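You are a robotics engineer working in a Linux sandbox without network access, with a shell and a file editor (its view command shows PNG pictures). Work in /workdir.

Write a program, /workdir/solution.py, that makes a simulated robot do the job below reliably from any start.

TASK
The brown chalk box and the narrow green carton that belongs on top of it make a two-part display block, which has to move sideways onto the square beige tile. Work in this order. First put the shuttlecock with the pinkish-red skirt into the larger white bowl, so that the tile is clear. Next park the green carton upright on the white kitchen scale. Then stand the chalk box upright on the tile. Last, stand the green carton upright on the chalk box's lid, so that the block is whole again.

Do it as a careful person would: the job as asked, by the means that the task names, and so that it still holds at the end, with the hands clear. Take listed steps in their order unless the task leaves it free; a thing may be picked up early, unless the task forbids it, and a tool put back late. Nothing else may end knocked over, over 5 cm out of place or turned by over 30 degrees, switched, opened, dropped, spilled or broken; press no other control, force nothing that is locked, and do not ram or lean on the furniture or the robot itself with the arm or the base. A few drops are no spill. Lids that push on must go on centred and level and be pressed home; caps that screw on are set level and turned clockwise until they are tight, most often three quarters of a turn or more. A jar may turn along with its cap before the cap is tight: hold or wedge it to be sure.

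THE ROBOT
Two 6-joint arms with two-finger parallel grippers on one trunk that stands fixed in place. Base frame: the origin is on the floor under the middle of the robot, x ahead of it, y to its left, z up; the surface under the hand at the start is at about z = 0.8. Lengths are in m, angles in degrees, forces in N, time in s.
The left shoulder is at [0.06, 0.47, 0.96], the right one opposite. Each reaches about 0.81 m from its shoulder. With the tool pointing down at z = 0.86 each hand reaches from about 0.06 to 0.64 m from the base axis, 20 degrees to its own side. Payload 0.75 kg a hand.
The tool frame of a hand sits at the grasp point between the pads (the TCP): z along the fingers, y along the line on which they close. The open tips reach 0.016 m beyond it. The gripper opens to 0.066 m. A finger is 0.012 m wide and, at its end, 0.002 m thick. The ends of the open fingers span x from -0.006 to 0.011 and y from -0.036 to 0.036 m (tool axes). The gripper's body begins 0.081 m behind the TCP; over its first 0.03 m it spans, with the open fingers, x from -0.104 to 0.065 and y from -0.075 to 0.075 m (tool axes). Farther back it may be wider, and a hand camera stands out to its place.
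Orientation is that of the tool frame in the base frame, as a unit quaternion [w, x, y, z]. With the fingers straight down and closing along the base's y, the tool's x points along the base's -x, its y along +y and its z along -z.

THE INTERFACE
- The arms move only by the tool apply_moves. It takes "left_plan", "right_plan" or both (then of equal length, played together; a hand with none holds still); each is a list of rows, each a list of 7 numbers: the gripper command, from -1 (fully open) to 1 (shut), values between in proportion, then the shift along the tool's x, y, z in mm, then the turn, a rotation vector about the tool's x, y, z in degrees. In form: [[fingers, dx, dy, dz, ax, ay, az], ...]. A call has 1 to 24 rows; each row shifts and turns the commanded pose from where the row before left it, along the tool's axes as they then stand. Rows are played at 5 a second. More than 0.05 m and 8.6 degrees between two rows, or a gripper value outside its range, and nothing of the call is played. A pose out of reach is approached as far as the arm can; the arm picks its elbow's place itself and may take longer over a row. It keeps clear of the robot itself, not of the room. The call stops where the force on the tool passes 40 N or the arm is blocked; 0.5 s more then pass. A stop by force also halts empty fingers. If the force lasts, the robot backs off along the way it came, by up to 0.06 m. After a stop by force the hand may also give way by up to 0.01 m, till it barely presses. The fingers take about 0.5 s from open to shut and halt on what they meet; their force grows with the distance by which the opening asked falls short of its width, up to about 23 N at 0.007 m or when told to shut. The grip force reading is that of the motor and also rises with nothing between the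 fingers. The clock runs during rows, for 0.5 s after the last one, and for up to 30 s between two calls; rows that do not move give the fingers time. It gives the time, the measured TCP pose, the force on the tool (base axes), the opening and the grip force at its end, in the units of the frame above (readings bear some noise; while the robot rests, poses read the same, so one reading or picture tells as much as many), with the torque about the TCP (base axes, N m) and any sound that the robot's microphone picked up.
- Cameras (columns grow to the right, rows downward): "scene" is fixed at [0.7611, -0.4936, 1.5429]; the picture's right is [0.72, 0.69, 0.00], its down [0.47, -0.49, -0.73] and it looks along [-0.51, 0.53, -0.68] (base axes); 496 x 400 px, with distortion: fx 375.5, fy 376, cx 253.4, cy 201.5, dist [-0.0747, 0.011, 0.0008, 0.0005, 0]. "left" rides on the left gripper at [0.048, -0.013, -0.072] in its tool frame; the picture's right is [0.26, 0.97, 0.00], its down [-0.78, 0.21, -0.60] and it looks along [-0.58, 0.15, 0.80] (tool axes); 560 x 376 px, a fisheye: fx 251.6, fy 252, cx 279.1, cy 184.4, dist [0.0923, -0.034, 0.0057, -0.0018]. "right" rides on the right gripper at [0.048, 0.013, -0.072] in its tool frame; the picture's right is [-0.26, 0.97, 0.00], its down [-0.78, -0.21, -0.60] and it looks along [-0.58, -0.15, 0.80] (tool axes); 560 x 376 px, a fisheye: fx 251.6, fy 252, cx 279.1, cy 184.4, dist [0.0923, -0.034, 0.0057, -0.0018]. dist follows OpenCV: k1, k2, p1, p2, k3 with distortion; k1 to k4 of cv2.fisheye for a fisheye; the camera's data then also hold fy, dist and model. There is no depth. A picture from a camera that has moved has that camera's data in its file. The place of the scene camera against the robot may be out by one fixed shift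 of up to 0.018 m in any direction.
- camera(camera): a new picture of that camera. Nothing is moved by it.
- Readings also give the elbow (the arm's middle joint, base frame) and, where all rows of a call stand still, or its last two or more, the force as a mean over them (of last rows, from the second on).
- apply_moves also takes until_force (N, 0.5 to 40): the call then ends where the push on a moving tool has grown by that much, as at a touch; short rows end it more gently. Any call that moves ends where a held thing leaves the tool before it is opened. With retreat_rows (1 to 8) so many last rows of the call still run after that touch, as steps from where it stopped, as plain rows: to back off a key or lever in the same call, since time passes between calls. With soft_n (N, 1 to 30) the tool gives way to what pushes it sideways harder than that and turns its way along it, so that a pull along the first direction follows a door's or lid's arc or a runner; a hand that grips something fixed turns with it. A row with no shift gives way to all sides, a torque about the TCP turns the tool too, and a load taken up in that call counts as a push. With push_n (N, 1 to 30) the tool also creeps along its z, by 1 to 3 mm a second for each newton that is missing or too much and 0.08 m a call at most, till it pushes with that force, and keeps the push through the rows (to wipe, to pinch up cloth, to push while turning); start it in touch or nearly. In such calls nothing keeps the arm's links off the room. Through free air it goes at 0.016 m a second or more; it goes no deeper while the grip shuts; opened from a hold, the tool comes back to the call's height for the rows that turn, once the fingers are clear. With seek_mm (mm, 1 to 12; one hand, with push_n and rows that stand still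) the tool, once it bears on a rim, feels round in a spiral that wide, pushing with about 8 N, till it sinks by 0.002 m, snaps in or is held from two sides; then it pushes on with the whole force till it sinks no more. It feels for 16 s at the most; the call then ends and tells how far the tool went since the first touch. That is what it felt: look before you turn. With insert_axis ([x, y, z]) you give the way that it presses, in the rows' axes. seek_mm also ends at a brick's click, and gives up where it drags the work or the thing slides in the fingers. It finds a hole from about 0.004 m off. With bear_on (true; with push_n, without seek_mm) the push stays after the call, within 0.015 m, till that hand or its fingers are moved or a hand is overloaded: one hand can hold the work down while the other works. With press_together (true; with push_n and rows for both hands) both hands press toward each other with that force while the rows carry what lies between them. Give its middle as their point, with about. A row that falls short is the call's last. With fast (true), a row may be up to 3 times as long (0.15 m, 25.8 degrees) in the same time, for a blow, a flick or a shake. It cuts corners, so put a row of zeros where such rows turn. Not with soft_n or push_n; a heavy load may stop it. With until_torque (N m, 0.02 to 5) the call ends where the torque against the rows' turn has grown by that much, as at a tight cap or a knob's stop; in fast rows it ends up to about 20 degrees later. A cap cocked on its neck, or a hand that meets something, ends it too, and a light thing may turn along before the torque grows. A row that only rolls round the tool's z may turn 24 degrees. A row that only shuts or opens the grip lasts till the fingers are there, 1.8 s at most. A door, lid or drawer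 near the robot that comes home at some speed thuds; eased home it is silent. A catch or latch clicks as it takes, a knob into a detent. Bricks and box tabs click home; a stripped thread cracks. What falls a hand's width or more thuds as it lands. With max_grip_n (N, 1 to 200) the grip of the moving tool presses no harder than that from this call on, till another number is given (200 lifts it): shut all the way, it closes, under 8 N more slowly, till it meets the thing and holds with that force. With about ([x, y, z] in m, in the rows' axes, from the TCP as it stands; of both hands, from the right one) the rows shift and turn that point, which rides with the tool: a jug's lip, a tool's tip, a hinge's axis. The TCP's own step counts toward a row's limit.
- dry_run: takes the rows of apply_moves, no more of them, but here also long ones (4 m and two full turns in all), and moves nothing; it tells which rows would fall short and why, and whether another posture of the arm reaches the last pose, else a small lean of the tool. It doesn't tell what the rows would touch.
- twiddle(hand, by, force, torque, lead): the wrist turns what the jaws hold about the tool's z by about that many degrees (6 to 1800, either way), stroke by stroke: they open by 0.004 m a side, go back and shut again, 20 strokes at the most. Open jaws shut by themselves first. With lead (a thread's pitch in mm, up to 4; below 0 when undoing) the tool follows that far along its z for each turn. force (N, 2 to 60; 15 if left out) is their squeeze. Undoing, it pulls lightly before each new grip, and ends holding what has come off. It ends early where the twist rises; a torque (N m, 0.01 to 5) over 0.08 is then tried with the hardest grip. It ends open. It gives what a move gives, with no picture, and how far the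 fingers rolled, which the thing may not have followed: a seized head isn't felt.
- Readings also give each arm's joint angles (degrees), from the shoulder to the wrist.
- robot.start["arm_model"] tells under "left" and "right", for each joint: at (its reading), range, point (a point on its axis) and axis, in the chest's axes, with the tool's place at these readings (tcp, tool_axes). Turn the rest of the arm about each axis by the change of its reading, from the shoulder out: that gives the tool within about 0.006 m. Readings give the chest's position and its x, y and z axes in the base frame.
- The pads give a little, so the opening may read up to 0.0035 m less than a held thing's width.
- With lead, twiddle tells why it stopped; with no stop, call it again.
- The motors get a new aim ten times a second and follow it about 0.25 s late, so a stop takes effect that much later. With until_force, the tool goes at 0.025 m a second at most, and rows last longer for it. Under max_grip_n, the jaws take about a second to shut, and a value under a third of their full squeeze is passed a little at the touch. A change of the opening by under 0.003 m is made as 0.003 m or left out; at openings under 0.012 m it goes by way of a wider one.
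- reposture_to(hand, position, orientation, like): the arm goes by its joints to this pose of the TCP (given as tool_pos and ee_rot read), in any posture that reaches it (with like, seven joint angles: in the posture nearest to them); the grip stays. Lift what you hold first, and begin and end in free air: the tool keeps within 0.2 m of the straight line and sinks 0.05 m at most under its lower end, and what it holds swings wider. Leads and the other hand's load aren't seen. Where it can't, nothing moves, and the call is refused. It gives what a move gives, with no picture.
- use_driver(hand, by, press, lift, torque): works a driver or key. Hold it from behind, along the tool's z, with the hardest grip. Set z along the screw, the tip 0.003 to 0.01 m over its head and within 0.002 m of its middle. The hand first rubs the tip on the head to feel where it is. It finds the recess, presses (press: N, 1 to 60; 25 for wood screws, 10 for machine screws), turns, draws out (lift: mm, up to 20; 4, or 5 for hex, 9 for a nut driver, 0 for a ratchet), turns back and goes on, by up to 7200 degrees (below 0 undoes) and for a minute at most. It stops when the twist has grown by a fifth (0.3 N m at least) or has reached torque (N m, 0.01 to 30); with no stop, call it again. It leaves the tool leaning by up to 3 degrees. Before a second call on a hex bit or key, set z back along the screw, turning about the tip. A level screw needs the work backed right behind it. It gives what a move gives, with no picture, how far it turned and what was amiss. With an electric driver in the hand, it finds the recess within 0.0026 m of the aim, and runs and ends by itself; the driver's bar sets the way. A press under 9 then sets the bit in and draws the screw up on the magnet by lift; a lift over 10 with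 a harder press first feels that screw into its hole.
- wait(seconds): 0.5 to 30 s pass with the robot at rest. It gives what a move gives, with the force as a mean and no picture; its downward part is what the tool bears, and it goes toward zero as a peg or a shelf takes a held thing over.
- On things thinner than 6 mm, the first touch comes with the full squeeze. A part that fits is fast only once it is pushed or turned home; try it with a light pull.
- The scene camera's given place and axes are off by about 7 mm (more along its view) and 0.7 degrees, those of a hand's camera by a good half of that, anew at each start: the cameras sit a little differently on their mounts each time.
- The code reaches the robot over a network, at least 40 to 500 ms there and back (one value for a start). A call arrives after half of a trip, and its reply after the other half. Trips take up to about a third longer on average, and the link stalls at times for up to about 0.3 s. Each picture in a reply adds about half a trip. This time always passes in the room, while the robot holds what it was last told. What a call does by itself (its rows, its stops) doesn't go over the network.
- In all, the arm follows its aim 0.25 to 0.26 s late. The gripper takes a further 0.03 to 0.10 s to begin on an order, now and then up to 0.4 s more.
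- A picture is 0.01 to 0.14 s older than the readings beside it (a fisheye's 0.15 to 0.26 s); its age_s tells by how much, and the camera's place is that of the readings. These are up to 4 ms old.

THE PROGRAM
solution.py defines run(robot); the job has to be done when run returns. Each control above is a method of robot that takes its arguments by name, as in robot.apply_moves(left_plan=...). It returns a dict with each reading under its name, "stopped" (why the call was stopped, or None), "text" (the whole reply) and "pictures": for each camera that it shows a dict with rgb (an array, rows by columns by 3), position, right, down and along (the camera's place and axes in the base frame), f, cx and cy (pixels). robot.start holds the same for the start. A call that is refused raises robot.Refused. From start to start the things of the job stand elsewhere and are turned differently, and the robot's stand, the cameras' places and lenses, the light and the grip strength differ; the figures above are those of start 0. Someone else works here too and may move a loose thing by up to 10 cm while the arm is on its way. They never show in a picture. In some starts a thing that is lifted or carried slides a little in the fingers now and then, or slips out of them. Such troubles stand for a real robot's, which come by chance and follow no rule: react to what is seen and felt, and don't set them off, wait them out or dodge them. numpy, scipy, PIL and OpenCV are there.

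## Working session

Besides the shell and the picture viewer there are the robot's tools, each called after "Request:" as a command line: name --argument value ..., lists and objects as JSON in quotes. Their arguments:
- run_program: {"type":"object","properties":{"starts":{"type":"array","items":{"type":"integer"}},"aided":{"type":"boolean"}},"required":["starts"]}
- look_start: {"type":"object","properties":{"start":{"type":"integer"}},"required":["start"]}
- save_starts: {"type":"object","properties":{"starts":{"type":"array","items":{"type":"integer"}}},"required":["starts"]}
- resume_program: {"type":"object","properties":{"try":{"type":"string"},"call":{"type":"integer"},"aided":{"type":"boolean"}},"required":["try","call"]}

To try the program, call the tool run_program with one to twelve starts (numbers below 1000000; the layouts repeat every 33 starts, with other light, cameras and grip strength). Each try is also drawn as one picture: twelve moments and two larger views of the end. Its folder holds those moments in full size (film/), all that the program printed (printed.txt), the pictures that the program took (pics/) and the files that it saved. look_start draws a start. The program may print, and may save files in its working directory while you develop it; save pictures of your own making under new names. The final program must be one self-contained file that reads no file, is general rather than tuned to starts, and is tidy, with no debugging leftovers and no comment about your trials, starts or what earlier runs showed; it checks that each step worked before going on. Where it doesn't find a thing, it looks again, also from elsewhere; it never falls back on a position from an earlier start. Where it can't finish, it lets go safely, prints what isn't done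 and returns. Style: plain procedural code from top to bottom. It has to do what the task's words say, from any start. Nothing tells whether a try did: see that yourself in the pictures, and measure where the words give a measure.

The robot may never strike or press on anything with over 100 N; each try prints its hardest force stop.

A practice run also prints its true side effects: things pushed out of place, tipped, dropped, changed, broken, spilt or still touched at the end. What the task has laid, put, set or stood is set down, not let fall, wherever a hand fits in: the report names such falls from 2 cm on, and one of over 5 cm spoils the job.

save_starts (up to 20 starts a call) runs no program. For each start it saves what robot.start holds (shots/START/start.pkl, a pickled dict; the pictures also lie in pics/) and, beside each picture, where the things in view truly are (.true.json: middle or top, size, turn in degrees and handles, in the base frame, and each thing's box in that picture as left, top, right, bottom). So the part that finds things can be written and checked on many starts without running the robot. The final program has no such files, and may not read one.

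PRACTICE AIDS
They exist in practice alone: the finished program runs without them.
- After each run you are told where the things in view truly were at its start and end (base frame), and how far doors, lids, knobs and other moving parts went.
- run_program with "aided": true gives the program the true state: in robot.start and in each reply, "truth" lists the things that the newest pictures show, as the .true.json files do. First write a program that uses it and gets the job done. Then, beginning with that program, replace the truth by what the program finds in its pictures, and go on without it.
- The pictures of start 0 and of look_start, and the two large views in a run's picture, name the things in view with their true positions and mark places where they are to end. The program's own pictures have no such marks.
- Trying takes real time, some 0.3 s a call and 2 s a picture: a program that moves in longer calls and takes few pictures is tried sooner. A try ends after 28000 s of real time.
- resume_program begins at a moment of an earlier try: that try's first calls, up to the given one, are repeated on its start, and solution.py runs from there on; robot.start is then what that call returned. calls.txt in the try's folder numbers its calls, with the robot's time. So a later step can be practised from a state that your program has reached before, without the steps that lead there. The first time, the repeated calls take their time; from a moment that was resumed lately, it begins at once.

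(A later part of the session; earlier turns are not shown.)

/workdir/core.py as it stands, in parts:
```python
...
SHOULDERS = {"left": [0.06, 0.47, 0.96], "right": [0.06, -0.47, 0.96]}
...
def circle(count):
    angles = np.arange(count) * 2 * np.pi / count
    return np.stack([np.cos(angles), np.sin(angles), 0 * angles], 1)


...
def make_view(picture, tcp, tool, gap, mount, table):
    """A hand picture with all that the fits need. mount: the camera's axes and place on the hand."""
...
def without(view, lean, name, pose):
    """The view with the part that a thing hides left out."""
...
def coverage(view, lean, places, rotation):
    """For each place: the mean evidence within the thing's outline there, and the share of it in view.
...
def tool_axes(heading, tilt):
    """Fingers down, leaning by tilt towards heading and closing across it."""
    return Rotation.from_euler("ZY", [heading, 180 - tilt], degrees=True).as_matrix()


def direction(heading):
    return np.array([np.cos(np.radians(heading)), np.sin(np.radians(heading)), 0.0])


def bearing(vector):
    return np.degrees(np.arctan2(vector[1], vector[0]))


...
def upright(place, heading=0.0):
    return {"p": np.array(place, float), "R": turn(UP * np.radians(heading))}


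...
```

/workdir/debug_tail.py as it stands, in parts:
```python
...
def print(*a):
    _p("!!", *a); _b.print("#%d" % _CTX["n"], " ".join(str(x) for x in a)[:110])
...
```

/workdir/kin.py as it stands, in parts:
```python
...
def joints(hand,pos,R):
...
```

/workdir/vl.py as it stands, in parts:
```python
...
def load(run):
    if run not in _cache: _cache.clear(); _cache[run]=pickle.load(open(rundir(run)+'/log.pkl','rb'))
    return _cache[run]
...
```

View /workdir/v/a.png

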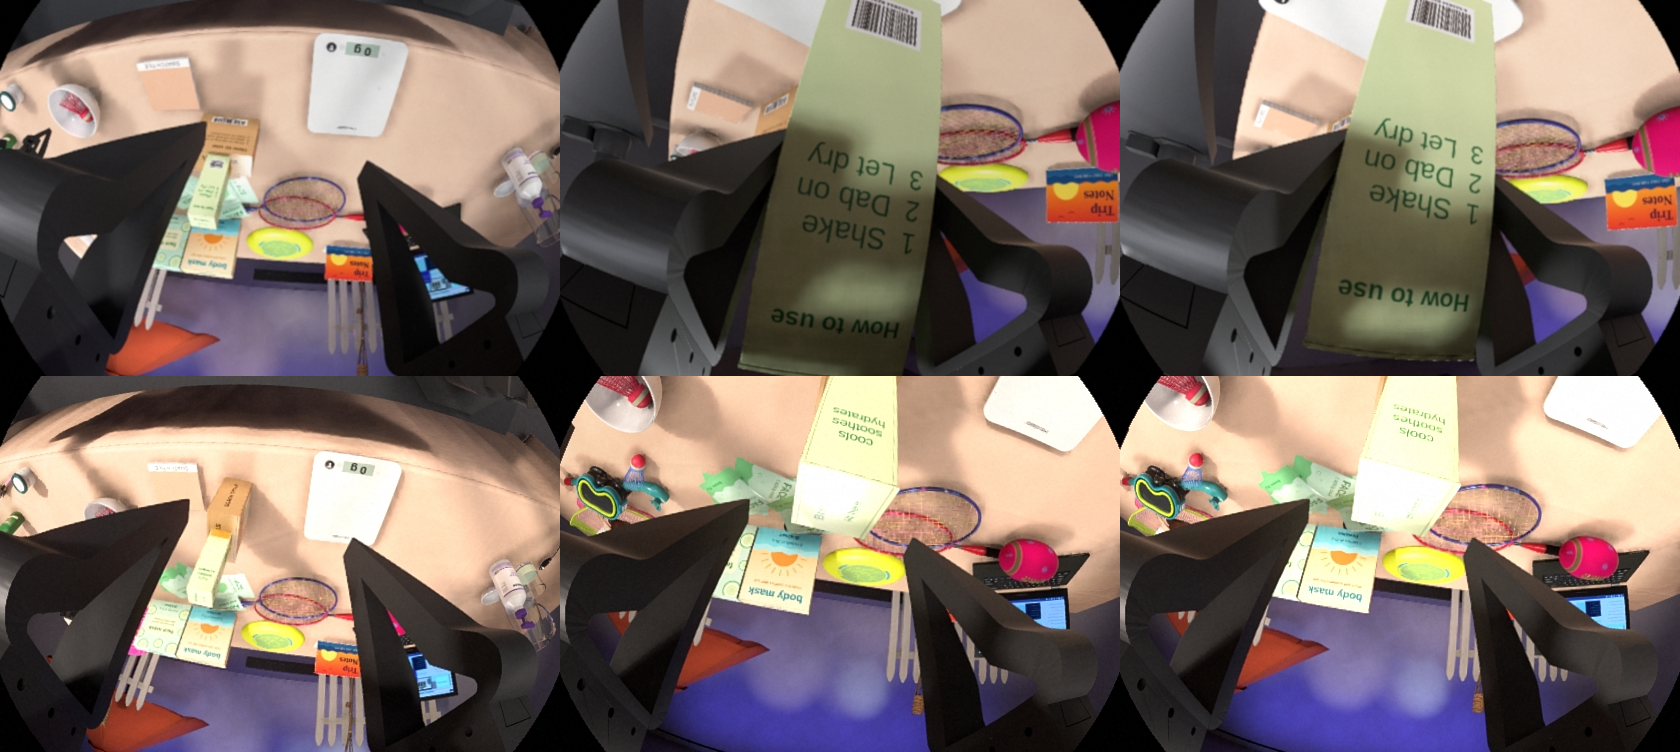

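```bash
cd /workdir && python3 - <<'E'
from PIL import Image
import json, numpy as np
fs=['runs/021_start26/pics/%s_left'%n for n in ('056','119','122')]+['runs/021_start28/pics/%s_left'%n for n in ('062','123','126')]
o=Image.new('RGB',(560*3,376*2))
for i,f in enumerate(fs):
    o.paste(Image.open(f+'.png'),(560*(i%3),376*(i//3)))
    j=json.load(open(f+'.json')); print(f,j['position'],'pitch %.0f'%np.degrees(np.arcsin(j['along'][2])))
o.save('v/a.png')
E
cat asides.py | head -60; cat inject3.py
```

```text
runs/021_start26/pics/056_left [0.3117, 0.4901, 1.0194] pitch -12
runs/021_start26/pics/119_left [0.2946, 0.4915, 1.0276] pitch -16
runs/021_start26/pics/122_left [0.3164, 0.4107, 1.0015] pitch -17
runs/021_start28/pics/062_left [0.3707, 0.4619, 1.0498] pitch -25
runs/021_start28/pics/123_left [0.3487, 0.4794, 1.0491] pitch -25
runs/021_start28/pics/126_left [0.3677, 0.3844, 1.0128] pitch -28
import numpy as np, itertools, core as C
from vl import load, view
def study(run, idx, name, tcp_above, tilt, heights, acrosses, alongs, need):
    e=load(run)[idx]; v=C.aspect(view(e),name); tool=C.tool_axes(0,tilt)
    v['axes']=tool@e['mount'][0]; v['offset']=tool@e['mount'][1]
    disc=np.array([[x,y,0] for x in np.arange(-.1,.101,.02) for y in np.arange(-.1,.101,.02) if np.hypot(x,y)<.105])
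    res={}
    for k in itertools.product(alongs,acrosses,heights):
        v['tcp']=np.array([k[0],k[1],k[2]])+tcp_above
        res[k]=C.coverage(v,np.eye(3),disc,np.eye(3))[1]
    one=sorted(res,key=lambda k:-(np.minimum(res[k],need)/need).mean())
    for k in one[:5]+[k for k in one if k[1]*one[0][1]<0][:3]: print(name,k,'ok %.2f'%(res[k]>need).mean(),'min %.2f'%res[k].min(),'mid %.2f'%res[k][len(disc)//2])
    pairs=sorted(itertools.combinations(res,2),key=lambda ab:-np.maximum(res[ab[0]],res[ab[1]]).min())
    for a,b in pairs[:4]: print('  pair',a,b,'min %.2f'%np.maximum(res[a],res[b]).min())
    return res
r=study('017_start84',5,'bowl',np.array([0.024,0,0.023]),10,(0.14,0.2,0.26),(-0.2,-0.16,-0.12,-0.08,0.08,0.12,0.16,0.2),(-0.09,-0.06,-0.03,0.0,0.03),0.35)
for h in (0.14,0.2,0.26):
  for al in (-0.06,-0.03,0.0):
    for s in (0.08,0.12,0.16): print(h,al,s,'min %.2f'%np.maximum(r[al,s,h],r[al,-s,h]).min(),'mid %.2f %.2f'%(r[al,s,h][44],r[al,-s,h][44]),end=' | ')
    print()

# fault injection: the support is not where it is remembered when the held thing comes to it
_hover, _observe, _SEEN = hover, observe, {}
def hover(arm, name, spot, heading, asides, height):
    global observe
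    if name not in _SEEN:
        rng = np.random.default_rng(int(abs(tcp(arm)).sum() * 1e5))
        _SEEN[name] = 1
        blind = _CTX.setdefault("blind", False)
        old = arm["known"][name]
        d = 0.1 * direction(heading - 90 + rng.uniform(-70, 70)) if name == "bowl" else 0.1 * direction(rng.uniform(0, 360))
        arm["known"][name] = dict(old, p=old["p"] + d)
        print("INJECT", name, _i(d * 1e3), "blind" if blind else "")
        if blind:
            def observe(arm, name, *a, **k):
                arm["lost"].add(name); return False
    try: return _hover(arm, name, spot, heading, asides, height)
    finally: observe = _observe

def stand_box_on_tile(*a): pass
def stand_carton_on_box(*a): pass
```

View /workdir/v/a.png

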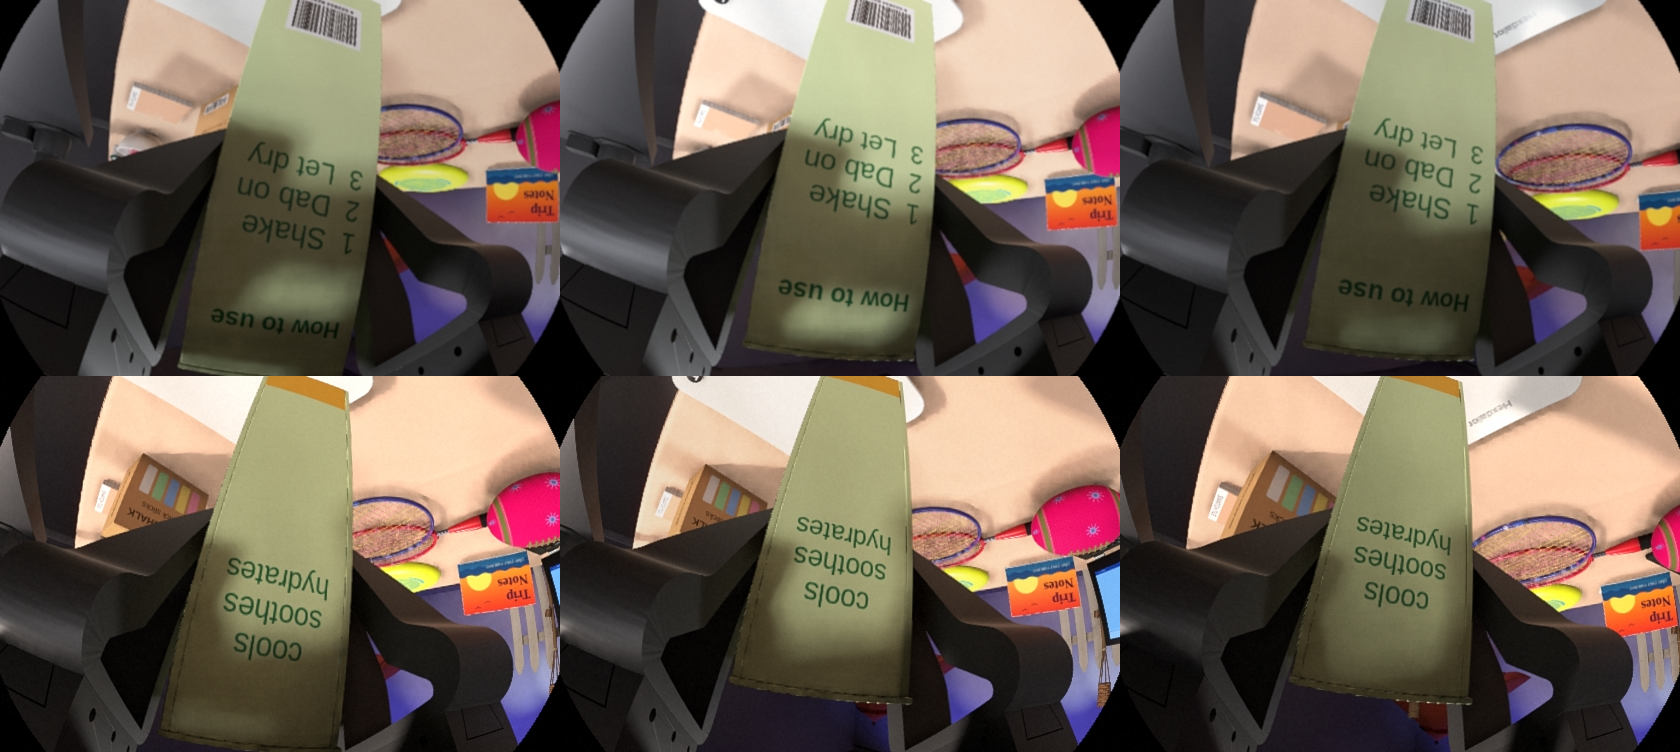

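```bash
cd /workdir && cat kin.py | head -60; cat vl.py | head -40; sed -n '85,150p' runs/021_start30/calls.txt | tr '\n' ';'; echo; ls runs/021_start30/pics | grep png | tr '\n' ' '; ls runs/021_start30/film
```

```text
import numpy as np
from scipy.spatial.transform import Rotation as Rot
SH={'left':np.array([.06,.47,.96]),'right':np.array([.06,-.47,.96])}
def axes(h,t):
    return Rot.from_euler('ZY',[h,180-t],degrees=True).as_matrix()
def joints(hand,pos,R):
    d=np.asarray(pos)-0.2*R[:,2]-SH[hand]
    D=np.linalg.norm(d); az=np.arctan2(d[1],d[0])
    c=(D*D+.3**2-.306**2)/(2*D*.3)
    pit=np.arctan2(d[2],np.hypot(d[0],d[1]))-np.arccos(np.clip(c,-1,1))
    F=Rot.from_euler('ZY',[az,np.pi/2-pit]).as_matrix()
    a=Rot.from_matrix(F.T@R).as_euler('ZYZ',degrees=True)
    c2=(D*D+.306**2-.3**2)/(2*D*.306)
    up=90-np.degrees(np.arctan2(d[2],np.hypot(d[0],d[1]))+np.arccos(np.clip(c2,-1,1)))-11.3
    return D,np.degrees(az),up,90-up-np.degrees(pit),*a
if __name__=='__main__':
    np.set_printoptions(precision=3,suppress=True,linewidth=200)
    print(axes(0,0),axes(0,30))
    print(np.array(joints('left',[0.3069, 0.1773, 1.1164],axes(0,0))))
    print(np.array(joints('right',[0.2767, -0.0876, 1.1365],axes(0,0))))
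    from geo import *
    d,T=load_start(0)
    for hand,box in(('left',[(x,y,z) for x in(.22,.3,.4,.5,.58) for y in (-.02,.1,.2,.3) for z in (.8,.92)]+[(x,y,1.06) for x in(.28,.4,.52) for y in(.03,.15,.27)]+[(x,y,.82) for x in(.2,.5) for y in(.4,.5)]),
                    ('right',[(x,y,z) for x in(.22,.3,.4,.5,.55) for y in (-.44,-.3,-.15,0,.08) for z in (.8,.86)])):
        p=d['pictures'][hand]; R0=Rof(d[hand+'_ee_rot']); Rc=R0.T@camR(p); pc=(p['position']-d[hand+'_tool_pos'])@R0
        m=np.load(f'v/fmask_{hand}.npy'); m[:100,150:]=0 if hand=='left' else m[:100,150:]; 
        m[:95]=0; m[:170,400:]=0 if hand=='left' else m[:170,400:]; m[:170,:160]=0 if hand=='right' else m[:170,:160]
        out=[]
        for x in np.arange(.1,.36,.04):
          for y in np.arange(0,.45,.05)*(1 if hand=='left' else -1):
            for z in np.arange(1.12,1.32,.04):
              for h in range(-40,41,20):
                for t in (0,10,20,30):
                    R=axes(h,t); j=joints(hand,[x,y,z],R)
                    if j[0]>.58 or j[5]>118 or j[5]<20: continue
                    uv=proj(p,np.array(box),R@Rc,np.array([x,y,z])+R@pc)
                    ok=(uv[:,0]>5)&(uv[:,0]<555)&(uv[:,1]>5)&(uv[:,1]<370)&(np.hypot(*(uv-[279,184]).T)<280)
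                    ui=np.clip(uv.astype(int),0,[559,375])
                    out.append((np.mean(ok*(1-m[ui[:,1],ui[:,0]])),x,y,z,h,t,*j))
        out.sort(reverse=True); print(hand); print(np.array(out[:10]))
"""vl.py cols scale run:idx,idx ... : draw logged fits (env RE=1: replay with the present code; BOX=x0,y0,x1,y1 crops)"""
from dbg import *
import sys, os, glob, core as C
def rundir(run): return glob.glob(f'/workdir/runs/*{run}')[0] if '_' in run else sorted(glob.glob(f'/workdir/runs/*_start{run}'))[-1]
_cache={}
def load(run):
    if run not in _cache: _cache.clear(); _cache[run]=pickle.load(open(rundir(run)+'/log.pkl','rb'))
    return _cache[run]
def view(e):
    v=C.make_view(e['picture'],e['tcp'],e['tool'],e['gap'],e['mount'],e['table'])
    v['free']=np.unpackbits(e['free'])[:v['free'].size].reshape(v['free'].shape).astype(np.float32); return v
def replay(e,v=None): return C.search(C.aspect(v or view(e),e['name']),e['lean'],e['slack'],e['guess'],e['radius'])
def line(e,p):
    n=e['name']; s='%s %6s'%(e['side'][0],n[:6])
    try:
        b,y=base(e['T'],n); y+=13*(n=='shuttlecock'); s+=' err %s %.0f'%(((p['p']-b)*1e3).round().astype(int),wrap(yaw(p['R'])-y,C.SHAPES[n]['period']))
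    except KeyError: s+=' at %s'%(p['p']*1e3).round()
    return s+' lean %s e%.2f f%.2f sh%.2f m%.2f'%(rv(p['lean'])[:2],p['edges'],p['fill'],p['shown'],p['match'])
if __name__=='__main__':
    ims=[]; cols=int(sys.argv[1]); k=float(sys.argv[2])
    for spec in sys.argv[3:]:
        run,idx=spec.split(':'); L=load(run)
        for i in idx.split(','):
            e=L[int(i)]; v=view(e); im=canvas(v,k); p=replay(e,v) if os.environ.get('RE') else e['pose']
            print(run,i,line(e,p)); draw(im,v,p['lean'],e['name'],p,k)
            if os.environ.get('BOX'):
                x0,y0,x1,y1=[int(int(a)*k) for a in os.environ['BOX'].split(',')]; im=im[y0:y1,x0:x1].copy()
            cv2.putText(im,f'{run[-7:]}:{i}',(5,im.shape[0]-8),0,0.5,(0,255,255),1); ims.append(im)
    cv2.imwrite('v/a.png',tile(ims,cols))
85 138.0 s apply_moves;86 139.3 s apply_moves;87 140.7 s apply_moves;88 142.6 s apply_moves;89 144.3 s apply_moves;90 146.3 s apply_moves;91 148.0 s apply_moves;92 149.9 s apply_moves;93 153.0 s apply_moves;94 154.7 s apply_moves;95 159.1 s apply_moves;96 159.5 s camera;97 167.8 s apply_moves;98 168.1 s camera;99 170.8 s apply_moves;100 171.1 s camera;101 173.3 s apply_moves;102 173.6 s camera;103 175.9 s apply_moves;104 176.2 s camera;105 178.4 s apply_moves;106 178.7 s camera;107 180.7 s apply_moves;108 181.8 s apply_moves;109 183.1 s apply_moves;110 184.7 s apply_moves;111 186.6 s apply_moves;112 188.2 s apply_moves;113 190.3 s apply_moves;114 192.0 s apply_moves;115 193.8 s apply_moves;116 196.9 s apply_moves;117 198.5 s apply_moves;118 202.9 s apply_moves;119 203.3 s camera;120 211.3 s apply_moves;121 211.7 s camera;122 214.8 s apply_moves;123 215.2 s camera;124 217.2 s apply_moves;125 217.6 s camera;126 220.0 s apply_moves;127 220.3 s camera;128 222.5 s apply_moves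;129 222.9 s camera;130 224.9 s apply_moves;131 226.0 s apply_moves;132 227.2 s apply_moves;133 229.0 s apply_moves;134 230.7 s apply_moves;135 232.3 s apply_moves;136 233.6 s apply_moves;137 236.6 s apply_moves;138 238.1 s apply_moves;139 239.6 s apply_moves;140 239.9 s camera;141 243.8 s apply_moves;142 244.1 s camera;143 249.0 s apply_moves;144 249.4 s camera;145 252.8 s apply_moves;146 253.9 s apply_moves;147 255.0 s apply_moves;148 256.0 s apply_moves;149 257.1 s apply_moves;150 258.1 s apply_moves;
000_left.png 000_right.png 000_scene.png 003_right.png 005_right.png 008_right.png 010_right.png 013_right.png 025_right.png 028_right.png 035_right.png 036_left.png 038_left.png 041_left.png 043_left.png 046_left.png 060_left.png 063_left.png 090_left.png 094_right.png 097_left.png 099_left.png 101_left.png 104_left.png 119_left.png 122_left.png 124_left.png 126_left.png 128_left.png 131_left.png 146_left.png 149_left.png 151_left.png 153_left.png 155_left.png 158_left.png 170_right.png 172_right.png 174_right.png 193_right.png 196_right.png 198_left.png 200_left.png 202_left.png 213_right.png 216_right.png 235_right.png 00_0s.png
01_18s.png
02_44s.png
03_63s.png
04_81s.png
05_103s.png
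06_125s.png
07_168s.png
08_198s.png
09_237s.png
10_293s.png
11_337s.png
```

```bash
cd /workdir && python3 - <<'E'
import json,glob
seen={}
for f in glob.glob('shots/0/**/*.true.json',recursive=True)+glob.glob('shots/*/pics/*.true.json'):
    d=json.load(open(f))
    L=d if isinstance(d,list) else d.get('things',d)
    tile=[t for t in L if t['name']=='swatch tile']
    if not tile: continue
    tx,ty=tile[0]['centre'][:2]
    for t in L:
        if 'centre' in t and t['centre'][1]-ty>0.42 and t['name'] not in seen:
            seen[t['name']]=([round(t['centre'][0]-tx,3),round(t['centre'][1]-ty,3),t['centre'][2]],t.get('size'),t.get('foot_top_z'))
for k,v in seen.items(): print(k,v)
E
grep -l "left the tool" runs/01[2-9]_*/log.txt runs/00*/log.txt 2>/dev/null | tr '\n' ' '; ls runs | wc -l
```

```text
runs/014_start47/log.txt runs/019_start103/log.txt runs/009_start18/log.txt 98
```

```bash
cd /workdir && for r in 009_start18 014_start47; do echo $r; grep -B7 -A1 "TEXT.*left the tool" runs/$r/log.txt | cut -c1-190; done; python3 - <<'E'
import pickle,glob
d=pickle.load(open(sorted(glob.glob('runs/019_start101/log.pkl'))[0],'rb'))
T=d[-1]['T']
t=T['swatch tile']['centre']
for k,v in T.items():
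    if v['centre'][1]-t[1]>0.42: print(k,[round(v['centre'][0]-t[0],3),round(v['centre'][1]-t[1],3),v['centre'][2]],v.get('size'),v.get('foot_top_z'))
E
cat slides.py; python3 - <<'E'
from PIL import Image
import glob
fs=['runs/021_start30/pics/%s_left.png'%n for n in ('104','119','131','146','158')]
o=Image.new('RGB',(560*3,376*2))
for i,f in enumerate(fs): o.paste(Image.open(f),(560*(i%3),376*(i//3)))
o.paste(Image.open('runs/021_start30/pics/170_right.png'),(1120,376))
o.save('v/a.png')
E
```

```text
009_start18
 mv l #70 [0 0 -9] -> [359 141 929] F [2 0 6] g66.0 J [90 23 73 -105] 
 mv l #71 [0 0 -7] -> [360 142 922] F [2 0 6] g66.0 J [90 23 72 -105] 
 mv l #72 [0 -1 -29] -> [361 141 893] F [2 -1 6] g66.0 J [92 24 68 -107] 
   TEXT heard: thud
 mv l #73 [0 0 0] -> [360 141 892] F [-1 3 7] g58.0 J [92 24 67 -107] 
 mv l #74 [0 0 52] -> [356 143 915] F [2 -2 -15] g58.0 J [89 23 74 -104]  {box [355 147 881] -137/3}
 mv l #75 [0 0 29] -> [357 142 949] F [2 0 -8] g61.4 J [86 22 79 -102]  {box [358 139 858] -138/0}
   TEXT stopped in row 1 (left hand): the held thing left the tool; the commanded pose is now the measured one
 mv l #76 [-108 -69 13] -> [356 140 956] F [-9 8 -4] g32.5 J [86 23 79 -101] 
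014_start47
 mv l #124 [9 -12 -14] -> [373 399 972] F [1 3 6] g66.0 J [126 26 55 -69] N0 
 mv l #125 [-1 -2 -8] -> [372 397 965] F [1 2 7] g66.0 J [128 26 53 -69] N0 
 mv l #126 [0 0 -7] -> [372 395 957] F [2 2 7] g66.0 J [129 27 51 -70] N0 
 mv l #127 [0 2 -59] -> [372 394 899] F [2 1 8] g66.0 J [135 33 40 -79] N0 
 mv l #128 [0 0 0] -> [372 395 898] F [-2 -2 3] g44.2 J [135 33 40 -79] N14 
 mv l #129 [0 0 52] -> [367 395 936] F [0 0 -10] g44.2 J [130 28 50 -71] N14  {carton [366 397 904] 36/0}
 mv l #130 [0 0 14] -> [368 395 950] F [-1 -2 -11] g44.2 J [129 26 53 -70] N13  {carton [367 397 918] 35/0}
   TEXT stopped in row 5 (left hand): the held thing left the tool; the commanded pose is now the measured one
 mv l #131 [0 0 135] -> [370 397 1020] F [6 1 5] g10.4 J [119 23 66 -63] N0  {carton [372 391 886] 41/0}
pink rugby ball [0.388, 0.604, 0.852] [0.176, 0.104, 0.104] [0.8, 0.904]
import re,glob,sys
for a in sys.argv[1:]:
  for d in sorted(glob.glob(f'runs/{a}*')):
    try: lines=open(d+'/log.txt').read().split('\n')
    except FileNotFoundError: continue
    out=[]; cur=None; zs={'box':858,'carton':986,'shuttl':831}; pg={'l':66,'r':66}
    for l in lines:
        m=re.match(r' mv (\w) #(\d+) \[.*?\] -> \[(\S+) (\S+) (\S+)\] F .* g([\d.]+) J',l)
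        if not m: continue
        s,n,z,g=m[1],int(m[2]),int(m[5]),float(m[6])
        up={k:int(v) for k,v in re.findall(r'\{(\w+) \[\S+ \S+ (\S+)\]',l)}; zs.update(up)
        if cur is None and pg[s]>64 and 20<g<63 and '[0 0 0]' in l:
            name='shuttl' if s=='r' else 'box' if g>52 else 'carton'; cur=[s,name,z-zs[name],[],g]
        elif cur and s==cur[0]:
            if abs(g-cur[4])>5: out.append(f"{cur[1][:3]}({' '.join(map(str,cur[3][:5]))}{' OUT' if g<cur[4] else ''})"); cur=None
            elif cur[1] in up: cur[3].append(z-zs[cur[1]]-cur[2])
        pg[s]=g
    print(d[5:],' '.join(out))
```

View /workdir/v/a.png

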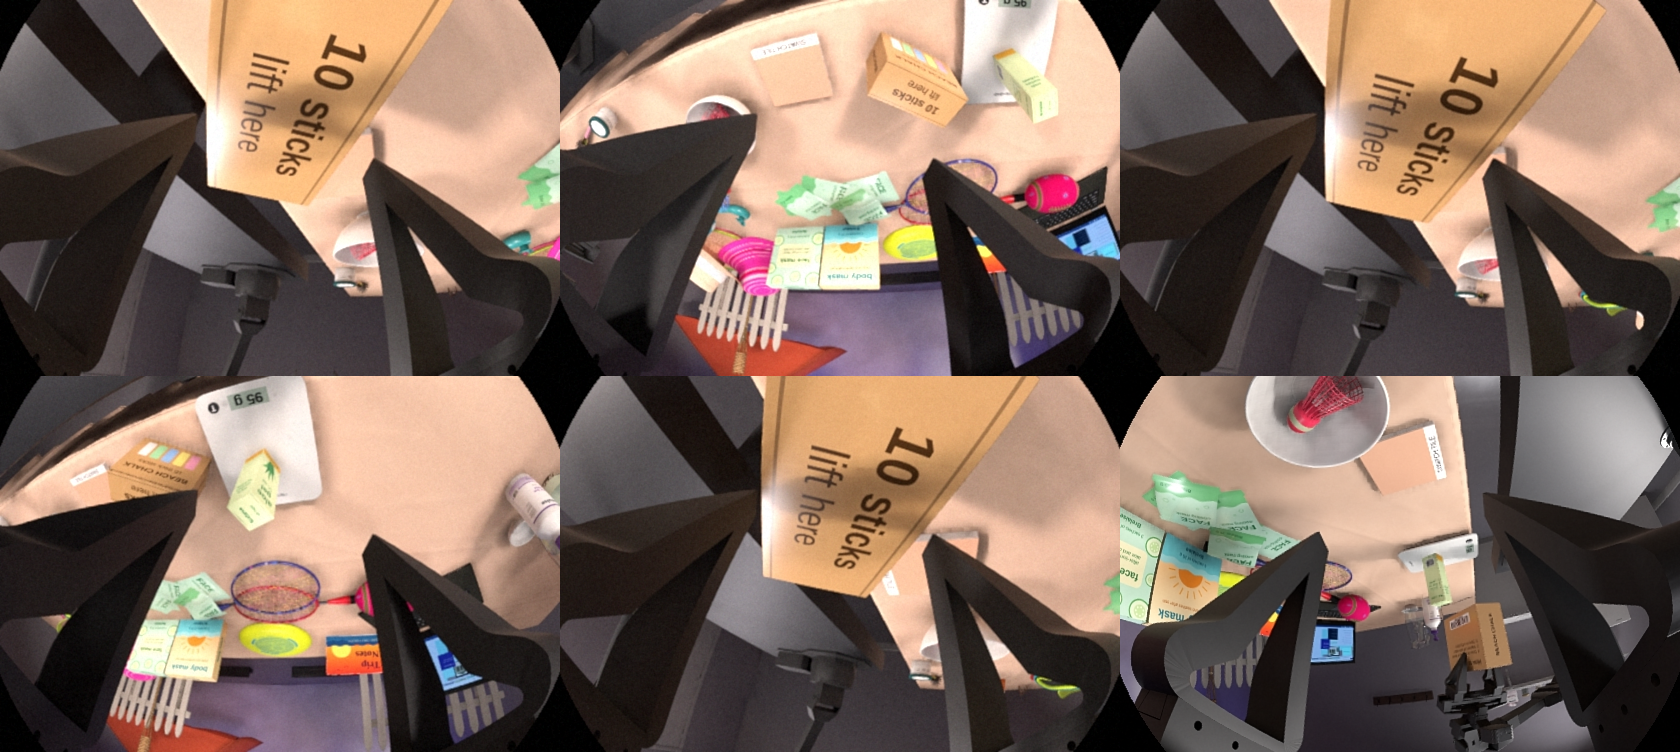

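```bash
cd /workdir && cp solution.py final_020.py && cp job.py job_020.py && cp vision.py vision_020.py && cat > solution.py <<'E'
def show(r):
    b=[t for t in r.get("truth") or [] if t["name"]=="chalk box"]
    print(r["left_tool_pos"], r["left_finger_gap"], r["left_grasp_force"], r["left_wrist_force"], [(t["centre"],t["tilt"]) for t in b])
def run(robot):
    show(robot.start)
    show(robot.camera(camera="scene"))
    for _ in range(2):
        show(robot.wait(seconds=2)); show(robot.camera(camera="scene"))
E
```

```text
(no output)
```

Request:
resume_program --try "021_start30" --call 89 --aided true

```text
start 30: the program crashed; ended at 145 s after 1 calls; force stops 0; side effects: chalk box is still touched; picture: runs/022_start30/film.png
truly, at the start (base frame, m): pink shuttlecock middle [0.311, -0.062, 0.831], turned -84.0 degrees; mixing bowl middle [0.406, -0.196, 0.834], turned 91.0 degrees; gel carton middle [0.375, 0.162, 0.986], turned -123.0 degrees; kitchen scale pan top [0.368, 0.35, 0.818], turned -90.0 degrees; chalk box middle [0.375, 0.162, 0.858], turned -123.0 degrees; swatch tile middle [0.35, -0.03, 0.806], turned -90.0 degrees; chalk box lid middle [0.375, 0.162, 0.918], turned to -0.0 degrees (shut 0.0, open 170.0); gel carton lid middle [0.375, 0.162, 1.055], turned to -0.0 degrees (shut 0.0, open 170.0); kitchen scale tare button middle [0.264, 0.295, 0.819], slid to -0.0 (shut 0.0, open 0.002); kitchen scale middle [0.35, 0.35, 0.809], turned -90.0 degrees
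truly, at the end (base frame, m): pink shuttlecock middle [0.41, -0.193, 0.838], turned -101.0 degrees; mixing bowl middle [0.406, -0.196, 0.834], turned 91.0 degrees; gel carton middle [0.375, 0.344, 0.886], turned -159.0 degrees; kitchen scale pan top [0.368, 0.35, 0.818], turned -90.0 degrees; chalk box middle [0.371, 0.167, 0.887], turned -123.0 degrees; swatch tile middle [0.35, -0.03, 0.806], turned -90.0 degrees; chalk box lid middle [0.373, 0.165, 0.946], turned to -0.0 degrees (shut 0.0, open 170.0); gel carton lid middle [0.375, 0.344, 0.955], turned to -0.0 degrees (shut 0.0, open 170.0); kitchen scale tare button middle [0.264, 0.295, 0.819], slid to -0.0 (shut 0.0, open 0.002); kitchen scale middle [0.35, 0.35, 0.809], turned -90.0 degrees; face mask sachet middle [0.72, 0.052, 0.802]; blue badminton racket middle [0.761, 0.184, 0.814], turned 110.0 degrees; face mask sachet middle [0.712, -0.065, 0.804]; blue shuttlecock middle [0.655, -0.368, 0.821], turned 25.0 degrees; face mask sachet middle [0.785, 0.022, 0.814]
truly, parts that move: chalk box lid turns from 0 (shut) to 170 (open) degrees: -0 at the start, -0 to -0 on the way, -0 at the end; gel carton lid turns from 0 (shut) to 170 (open) degrees: -0 at the start, -0 to -0 on the way, -0 at the end; kitchen scale tare button slides from 0 (shut) to 2 (open) mm: -0 at the start, -0 to -0 on the way, -0 at the end
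[0.3734, 0.1648, 0.9224] 0.058 13.5 [0.1, 0.6, -16.5] [([0.371, 0.167, 0.885], 3)]
Traceback (most recent call last):
  File "solution.py", line 6, in run
    show(robot.camera(camera="scene"))
    ~~~~^^^^^^^^^^^^^^^^^^^^^^^^^^^^^^
  File "solution.py", line 3, in show
    print(r["left_tool_pos"], r["left_finger_gap"], r["left_grasp_force"], r["left_wrist_force"], [(t["centre"],t["tilt"]) for t in b])
          ~^^^^^^^^^^^^^^^^^
KeyError: 'left_tool_pos'
```

```bash
cd /workdir && md5sum final_020.py && cat > solution.py <<'E'
def show(r):
    b=[t for t in r.get("truth") or [] if t["name"]=="chalk box"]
    print(r.get("left_tool_pos"), r.get("left_finger_gap"), r.get("left_grasp_force"), r.get("left_wrist_force"), [(t["centre"],t["tilt"]) for t in b])
def run(robot):
    show(robot.start)
    show(robot.camera(camera="scene"))
    for _ in range(2):
        show(robot.wait(seconds=2)); show(robot.camera(camera="scene"))
E
```

```text
af81d60a472bd36f78a2d5bc0a5ae6d6  final_020.py
```

Request:
resume_program --try "021_start30" --call 90 --aided true

```text
start 30: the program ran to its end; ended at 154 s after 5 calls; force stops 0; side effects: none; picture: runs/023_start30/film.png
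truly, at the start (base frame, m): pink shuttlecock middle [0.311, -0.062, 0.831], turned -84.0 degrees; mixing bowl middle [0.406, -0.196, 0.834], turned 91.0 degrees; gel carton middle [0.375, 0.162, 0.986], turned -123.0 degrees; kitchen scale pan top [0.368, 0.35, 0.818], turned -90.0 degrees; chalk box middle [0.375, 0.162, 0.858], turned -123.0 degrees; swatch tile middle [0.35, -0.03, 0.806], turned -90.0 degrees; chalk box lid middle [0.375, 0.162, 0.918], turned to -0.0 degrees (shut 0.0, open 170.0); gel carton lid middle [0.375, 0.162, 1.055], turned to -0.0 degrees (shut 0.0, open 170.0); kitchen scale tare button middle [0.264, 0.295, 0.819], slid to -0.0 (shut 0.0, open 0.002); kitchen scale middle [0.35, 0.35, 0.809], turned -90.0 degrees
truly, at the end (base frame, m): pink shuttlecock middle [0.41, -0.193, 0.838], turned -101.0 degrees; mixing bowl middle [0.406, -0.196, 0.834], turned 91.0 degrees; gel carton middle [0.375, 0.344, 0.886], turned -159.0 degrees; kitchen scale pan top [0.368, 0.35, 0.818], turned -90.0 degrees; chalk box middle [0.369, 0.17, 0.858], turned -124.0 degrees; swatch tile middle [0.35, -0.03, 0.806], turned -90.0 degrees; chalk box lid middle [0.368, 0.17, 0.919], turned to 2.4 degrees (shut 0.0, open 170.0); yellow chalk middle [0.395, 0.18, 0.853], turned -126.0 degrees; pink chalk middle [0.408, 0.202, 0.853], turned -126.0 degrees; pink chalk middle [0.387, 0.216, 0.853], turned -122.0 degrees; gel carton lid middle [0.375, 0.344, 0.955], turned to -0.0 degrees (shut 0.0, open 170.0); kitchen scale middle [0.35, 0.35, 0.809], turned -90.0 degrees; lid middle [0.305, -0.57, 0.848], turned -90.0 degrees; face mask sachet middle [0.72, 0.052, 0.802]; aloe gel jar middle [0.305, -0.57, 0.825], turned -90.0 degrees; blue badminton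 racket middle [0.761, 0.184, 0.814], turned 110.0 degrees
truly, parts that move: chalk box lid turns from 0 (shut) to 170 (open) degrees: -0 at the start, -0 to 2.4 on the way, 2.4 at the end; gel carton lid turns from 0 (shut) to 170 (open) degrees: -0 at the start, -0 to -0 on the way, -0 at the end; kitchen scale tare button slides from 0 (shut) to 2 (open) mm: -0 at the start, -0 to -0 on the way, -0 at the end
[0.3756, 0.1625, 0.9567] 0.0285 0.0 [3.1, -1.2, 0.5] [([0.369, 0.17, 0.858], 0)]
None None None None [([0.369, 0.17, 0.858], 0)]
[0.3755, 0.1626, 0.9565] 0.0 17.7 [1.5, -0.9, 0.6] [([0.369, 0.17, 0.858], 0)]
None None None None [([0.369, 0.17, 0.858], 0)]
[0.3754, 0.1627, 0.9563] 0.0 18.1 [0.6, -0.9, 0.7] [([0.369, 0.17, 0.858], 0)]
None None None None [([0.369, 0.17, 0.858], 0)]
```

```bash
cd /workdir && cp solution.py probe.py && cp final_020.py solution.py && md5sum solution.py
```

```text
af81d60a472bd36f78a2d5bc0a5ae6d6  solution.py
```

```bash
cd /workdir && cat > asides2.py <<'E'
import numpy as np, itertools, core as C, kin
from vl import load
L=load('019_start101'); e=[x for x in L if x['name']=='scale'][1]
print('gap',e['gap'])
base=C.make_view(e['picture'],e['tcp'],e['tool'],0.044,e['mount'],e['table'])
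def shown(tilt,heading,along,across,height,offs):
    tool=C.tool_axes(heading,tilt)
    b=np.array([0.018,0,0.018+height])+along*C.direction(heading)+across*C.direction(heading+90)
    v=dict(base,axes=tool@e['mount'][0],offset=tool@e['mount'][1],tcp=b+0.082*C.UP)
    v=C.without(v,np.eye(3),'carton',C.upright(b,heading)); v=dict(v,name='scale',seen=v['free'])
    return C.coverage(v,np.eye(3),offs,np.eye(3))[1]
ring=lambda r: np.vstack([[0,0,0],C.circle(8)*r])
if __name__=='__main__':
  for tilt in (22,30,38,44):
    print('tilt',tilt)
    for along in (-0.08,-0.11,-0.14,-0.17,-0.2):
        print(' along',along,' | '.join('ac %.2f: %.2f %.2f %.2f'%(ac,(s:=shown(tilt,-66,along,ac,0.095,ring(0.03)))[0],s.min(),shown(tilt,-66,along,ac,0.095,ring(0.1)).min()) for ac in (-0.08,-0.04,0,0.04,0.08)))
E
python3 asides2.py
python3 - <<'E'
import glob,sys,pickle,numpy as np
sys.path.insert(0,'/workdir')
import core as C
rows=[]
for d in sorted(glob.glob('/workdir/runs/01[459]_*')):
    L=pickle.load(open(d+'/log.pkl','rb'))
    s=[x for x in L if x['name']=='scale' and x['gap']<0.06]
    if s:
        e=s[0]; t=np.degrees(np.arccos(-(e['lean']@e['tool'])[2,2]))
        rows.append((t,d[-10:],e['pose']['shown'],e['pose']['match'],np.linalg.norm(e['pose']['p']-e['guess']['p'])))
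for r in sorted(rows): print('%.0f %s shown %.2f match %.2f off %.3f'%r)
E
```

```text
gap 0.0393
tilt 22
 along -0.08 ac -0.08: 0.44 0.33 0.14 | ac -0.04: 0.41 0.34 0.14 | ac 0.00: 0.38 0.35 0.16 | ac 0.04: 0.41 0.35 0.16 | ac 0.08: 0.50 0.38 0.15
 along -0.11 ac -0.08: 0.36 0.22 0.07 | ac -0.04: 0.33 0.21 0.07 | ac 0.00: 0.37 0.31 0.08 | ac 0.04: 0.47 0.36 0.17 | ac 0.08: 0.59 0.47 0.27
 along -0.14 ac -0.08: 0.21 0.12 0.01 | ac -0.04: 0.24 0.13 0.02 | ac 0.00: 0.33 0.22 0.02 | ac 0.04: 0.47 0.37 0.10 | ac 0.08: 0.63 0.53 0.18
 along -0.17 ac -0.08: 0.14 0.06 0.00 | ac -0.04: 0.15 0.04 0.00 | ac 0.00: 0.28 0.15 0.00 | ac 0.04: 0.44 0.28 0.02 | ac 0.08: 0.57 0.44 0.14
 along -0.2 ac -0.08: 0.08 0.01 0.00 | ac -0.04: 0.07 0.01 0.00 | ac 0.00: 0.20 0.07 0.00 | ac 0.04: 0.36 0.21 0.00 | ac 0.08: 0.48 0.34 0.05
tilt 30
 along -0.08 ac -0.08: 0.38 0.32 0.17 | ac -0.04: 0.33 0.27 0.07 | ac 0.00: 0.28 0.23 0.05 | ac 0.04: 0.31 0.23 0.06 | ac 0.08: 0.37 0.24 0.06
 along -0.11 ac -0.08: 0.36 0.26 0.15 | ac -0.04: 0.29 0.27 0.12 | ac 0.00: 0.31 0.27 0.12 | ac 0.04: 0.37 0.27 0.14 | ac 0.08: 0.52 0.35 0.12
 along -0.14 ac -0.08: 0.27 0.18 0.09 | ac -0.04: 0.26 0.19 0.07 | ac 0.00: 0.34 0.29 0.08 | ac 0.04: 0.45 0.34 0.15 | ac 0.08: 0.58 0.47 0.21
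 along -0.17 ac -0.08: 0.20 0.12 0.02 | ac -0.04: 0.22 0.13 0.04 | ac 0.00: 0.34 0.23 0.03 | ac 0.04: 0.50 0.39 0.10 | ac 0.08: 0.66 0.55 0.22
 along -0.2 ac -0.08: 0.15 0.07 0.00 | ac -0.04: 0.15 0.07 0.01 | ac 0.00: 0.30 0.16 0.01 | ac 0.04: 0.47 0.33 0.03 | ac 0.08: 0.63 0.49 0.18
tilt 38
 along -0.08 ac -0.08: 0.34 0.25 0.09 | ac -0.04: 0.25 0.17 0.02 | ac 0.00: 0.19 0.12 0.00 | ac 0.04: 0.18 0.10 0.02 | ac 0.08: 0.23 0.13 0.01
 along -0.11 ac -0.08: 0.35 0.28 0.14 | ac -0.04: 0.29 0.24 0.05 | ac 0.00: 0.25 0.19 0.03 | ac 0.04: 0.26 0.18 0.05 | ac 0.08: 0.34 0.21 0.04
 along -0.14 ac -0.08: 0.29 0.22 0.13 | ac -0.04: 0.25 0.23 0.11 | ac 0.00: 0.28 0.24 0.09 | ac 0.04: 0.35 0.25 0.12 | ac 0.08: 0.45 0.33 0.10
 along -0.17 ac -0.08: 0.23 0.15 0.08 | ac -0.04: 0.23 0.16 0.08 | ac 0.00: 0.30 0.25 0.10 | ac 0.04: 0.42 0.31 0.13 | ac 0.08: 0.57 0.44 0.18
 along -0.2 ac -0.08: 0.17 0.10 0.05 | ac -0.04: 0.19 0.11 0.05 | ac 0.00: 0.32 0.20 0.07 | ac 0.04: 0.50 0.37 0.09 | ac 0.08: 0.66 0.53 0.24
tilt 44
 along -0.08 ac -0.08: 0.29 0.19 0.03 | ac -0.04: 0.19 0.10 0.01 | ac 0.00: 0.10 0.05 0.00 | ac 0.04: 0.09 0.03 0.00 | ac 0.08: 0.14 0.06 0.00
 along -0.11 ac -0.08: 0.31 0.24 0.08 | ac -0.04: 0.23 0.15 0.02 | ac 0.00: 0.20 0.11 0.00 | ac 0.04: 0.18 0.10 0.02 | ac 0.08: 0.23 0.12 0.00
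 along -0.14 ac -0.08: 0.29 0.23 0.13 | ac -0.04: 0.24 0.21 0.06 | ac 0.00: 0.20 0.17 0.03 | ac 0.04: 0.25 0.17 0.05 | ac 0.08: 0.32 0.23 0.03
 along -0.17 ac -0.08: 0.24 0.18 0.10 | ac -0.04: 0.21 0.17 0.09 | ac 0.00: 0.24 0.21 0.09 | ac 0.04: 0.32 0.23 0.11 | ac 0.08: 0.44 0.32 0.09
 along -0.2 ac -0.08: 0.19 0.12 0.06 | ac -0.04: 0.21 0.12 0.06 | ac 0.00: 0.27 0.19 0.08 | ac 0.04: 0.43 0.30 0.11 | ac 0.08: 0.58 0.44 0.17
22 14_start46 shown 0.35 match 1.20 off 0.011
22 14_start47 shown 0.32 match 1.17 off 0.029
22 014_start2 shown 0.22 match 1.19 off 0.021
22 15_start50 shown 0.29 match 1.20 off 0.015
22 15_start66 shown 0.31 match 1.10 off 0.019
22 15_start51 shown 0.33 match 1.14 off 0.005
22 15_start71 shown 0.28 match 1.16 off 0.009
22 15_start68 shown 0.27 match 1.31 off 0.020
22 15_start52 shown 0.32 match 1.24 off 0.017
22 14_start49 shown 0.29 match 1.23 off 0.023
22 15_start73 shown 0.29 match 1.24 off 0.022
23 9_start102 shown 0.31 match 1.14 off 0.012
23 15_start74 shown 0.26 match 1.27 off 0.013
23 9_start105 shown 0.27 match 1.02 off 0.011
23 9_start101 shown 0.32 match 1.14 off 0.021
23 15_start69 shown 0.35 match 1.22 off 0.011
23 15_start70 shown 0.33 match 1.21 off 0.008
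23 9_start103 shown 0.35 match 1.17 off 0.007
23 15_start72 shown 0.36 match 1.19 off 0.009
25 14_start48 shown 0.28 match 1.07 off 0.029
25 14_start45 shown 0.37 match 1.17 off 0.059
27 15_start67 shown 0.31 match 1.20 off 0.024
```

```bash
cd /workdir && python3 - <<'E'
import pickle,glob,numpy as np,core as C,kin
np.set_printoptions(precision=2,suppress=True,linewidth=200)
seen={}
for f in sorted(glob.glob('runs/015_*/log.pkl')):
    T=pickle.load(open(f,'rb'))[-1]['T']; t=T['swatch tile']['centre']
    for k,v in T.items():
        if v['centre'][1]-t[1]>0.42 and k not in seen: seen[k]=([round(v['centre'][0]-t[0],3),round(v['centre'][1]-t[1],3),v['centre'][2]],v.get('size'),v.get('foot_top_z'))
for k,v in seen.items(): print(k,v)
d=pickle.load(open('shots/0/start.pkl','rb'))
m=d['arm_model']['left']; print([j['range'] for j in (m['joints'] if isinstance(m,dict) and 'joints' in m else m)] if not isinstance(m,dict) or 'joints' in m else m)
sh=np.array(C.SHOULDERS['left'])
for px,py in [(0.318,0.3),(0.318,0.4),(0.418,0.3),(0.418,0.4)]:
    pan=np.array([px,py,0.818]); h=C.bearing(pan-sh)-45
    for tilt in (22,32,42,50):
        out=[]
        for aside in (-0.08*C.direction(h), 0.08*C.direction(h+90)-0.28*np.sin(np.radians(tilt))*C.direction(h)):
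            p=pan+aside+C.UP*(0.095+0.082); R=C.tool_axes(h,tilt)
            out.append('%s wrist-tile %s'%(np.array(kin.joints('left',p,R)), p-0.2*R[:,2]-[px-0.018,py-0.38,0]))
        print(px,py,tilt,' || '.join(out))
E
```

```text
pink rugby ball ([0.388, 0.604, 0.852], [0.176, 0.104, 0.104], [0.8, 0.904])
{'at': [49.91, 6.17, 0.0, 71.46, -0.09, 102.85, 49.88], 'range': [[-175.0, 175.0], [-104.0, 70.0], [0.0, 0.0], [2.0, 178.0], [-175.0, 175.0], [-105.0, 126.0], [-175.0, 175.0]], 'point': [[0.06, 0.47, -0.048], [0.06, 0.47, 0.0], [0.06, 0.47, 0.0], [0.1189, 0.4, 0.2919], [0.2447, 0.2506, 0.3347], [0.3076, 0.1759, 0.3561], [0.3072, 0.1766, 0.2514]], 'axis': [[0.0, 0.0, -1.0], [0.765, 0.644, 0.0], [0.0, 0.0, 0.0], [0.765, 0.644, 0.0], [-0.6291, 0.7472, -0.2142], [0.7648, 0.6443, 0.0016], [0.0042, -0.0074, 1.0]], 'slides': [False, False, False, False, False, False, False], 'tcp': [0.3069, 0.1773, 0.1564], 'tool_axes': [[-1.0, -0.0006, 0.0034], [-0.0006, 1.0, 0.0074], [-0.0034, 0.0074, -1.0]]}
0.318 0.3 22 [  0.32  -4.6  -22.95 128.27 -22.54  69.77  80.75] wrist-tile [-0.01  0.53  1.18] || [  0.37   4.24  -8.8  115.31 -23.    71.96  89.53] wrist-tile [0.06 0.57 1.18]
0.318 0.3 32 [  0.3    3.16 -23.33 131.73 -33.9   70.03  92.98] wrist-tile [-0.02  0.56  1.16] || [  0.36  18.47  -7.91 117.56 -32.69  76.97 106.3 ] wrist-tile [0.05 0.65 1.16]
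0.318 0.3 42 [  0.29  10.4  -22.18 135.11 -44.58  72.39 104.96] wrist-tile [-0.03  0.59  1.14] || [  0.37  30.61  -3.68 117.19 -39.47  84.45 119.4 ] wrist-tile [0.03 0.71 1.14]
0.318 0.3 50 [  0.27  15.48 -20.13 137.69 -52.16  75.42 113.95] wrist-tile [-0.03  0.61  1.12] || [  0.37  38.18   1.14 115.66 -43.26  90.91 127.01] wrist-tile [0.02 0.76 1.12]
0.318 0.4 22 [  0.29  19.59 -30.36 133.62 -22.56  73.9   85.56] wrist-tile [-0.06  0.51  1.18] || [  0.35  27.86 -14.77 121.23 -22.92  74.04  94.52] wrist-tile [-0.    0.58  1.18]
0.318 0.4 32 [  0.28  28.9  -30.1  136.58 -33.16  75.6   98.14] wrist-tile [-0.07  0.54  1.16] || [  0.34  43.47 -12.33 122.08 -31.5   80.28 111.88] wrist-tile [-0.04  0.64  1.16]
0.318 0.4 42 [  0.26  37.29 -28.16 139.51 -42.51  79.08 109.86] wrist-tile [-0.09  0.57  1.14] || [  0.35  55.98  -6.55 120.4  -36.93  88.24 124.79] wrist-tile [-0.07  0.7   1.14]
0.318 0.4 50 [  0.25  42.98 -25.43 141.78 -48.78  82.58 118.37] wrist-tile [-0.1   0.58  1.12] || [  0.36  63.41  -0.72 117.94 -39.82  94.75 131.99] wrist-tile [-0.1   0.74  1.12]
0.418 0.3 22 [  0.38  -4.49  -7.69 114.14 -22.01  65.84  73.65] wrist-tile [-0.03  0.53  1.18] || [  0.43   4.02   4.49  99.8  -22.44  70.96  80.94] wrist-tile [0.03 0.58 1.18]
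0.418 0.3 32 [  0.36   1.01  -8.83 118.52 -34.11  63.59  85.14] wrist-tile [-0.04  0.56  1.16] || [  0.42  15.49   3.   104.84 -33.6   72.79  96.28] wrist-tile [0.01 0.65 1.16]
0.418 0.3 42 [  0.34   6.27  -8.69 122.69 -46.58  63.69  97.42] wrist-tile [-0.05  0.58  1.14] || [  0.41  26.08   4.58 107.07 -42.78  78.23 109.38] wrist-tile [-0.01  0.71  1.14]
0.418 0.3 50 [  0.33  10.07  -7.59 125.8  -56.16  65.45 107.16] wrist-tile [-0.06  0.6   1.12] || [  0.41  33.25   7.48 107.39 -48.47  83.9  117.54] wrist-tile [-0.03  0.75  1.12]
0.418 0.4 22 [  0.35  12.17 -13.14 119.68 -22.28  66.6   75.94] wrist-tile [-0.07  0.51  1.18] || [  0.41  20.92  -0.42 105.9  -22.73  70.81  83.84] wrist-tile [-0.02  0.57  1.18]
0.418 0.4 32 [  0.34  18.35 -14.05 123.73 -34.22  65.19  87.72] wrist-tile [-0.09  0.53  1.16] || [  0.4   33.33  -1.15 109.93 -33.48  73.84  99.72] wrist-tile [-0.06  0.64  1.16]
0.418 0.4 42 [  0.32  24.23 -13.61 127.63 -46.18  66.07  99.95] wrist-tile [-0.1   0.56  1.14] || [  0.39  44.54   1.29 111.25 -41.88  80.14 112.86] wrist-tile [-0.09  0.69  1.14]
0.418 0.4 50 [  0.31  28.46 -12.22 130.56 -55.15  68.32 109.46] wrist-tile [-0.11  0.57  1.12] || [  0.39  51.93   4.85 110.91 -46.9   86.2  120.85] wrist-tile [-0.12  0.73  1.12]
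```

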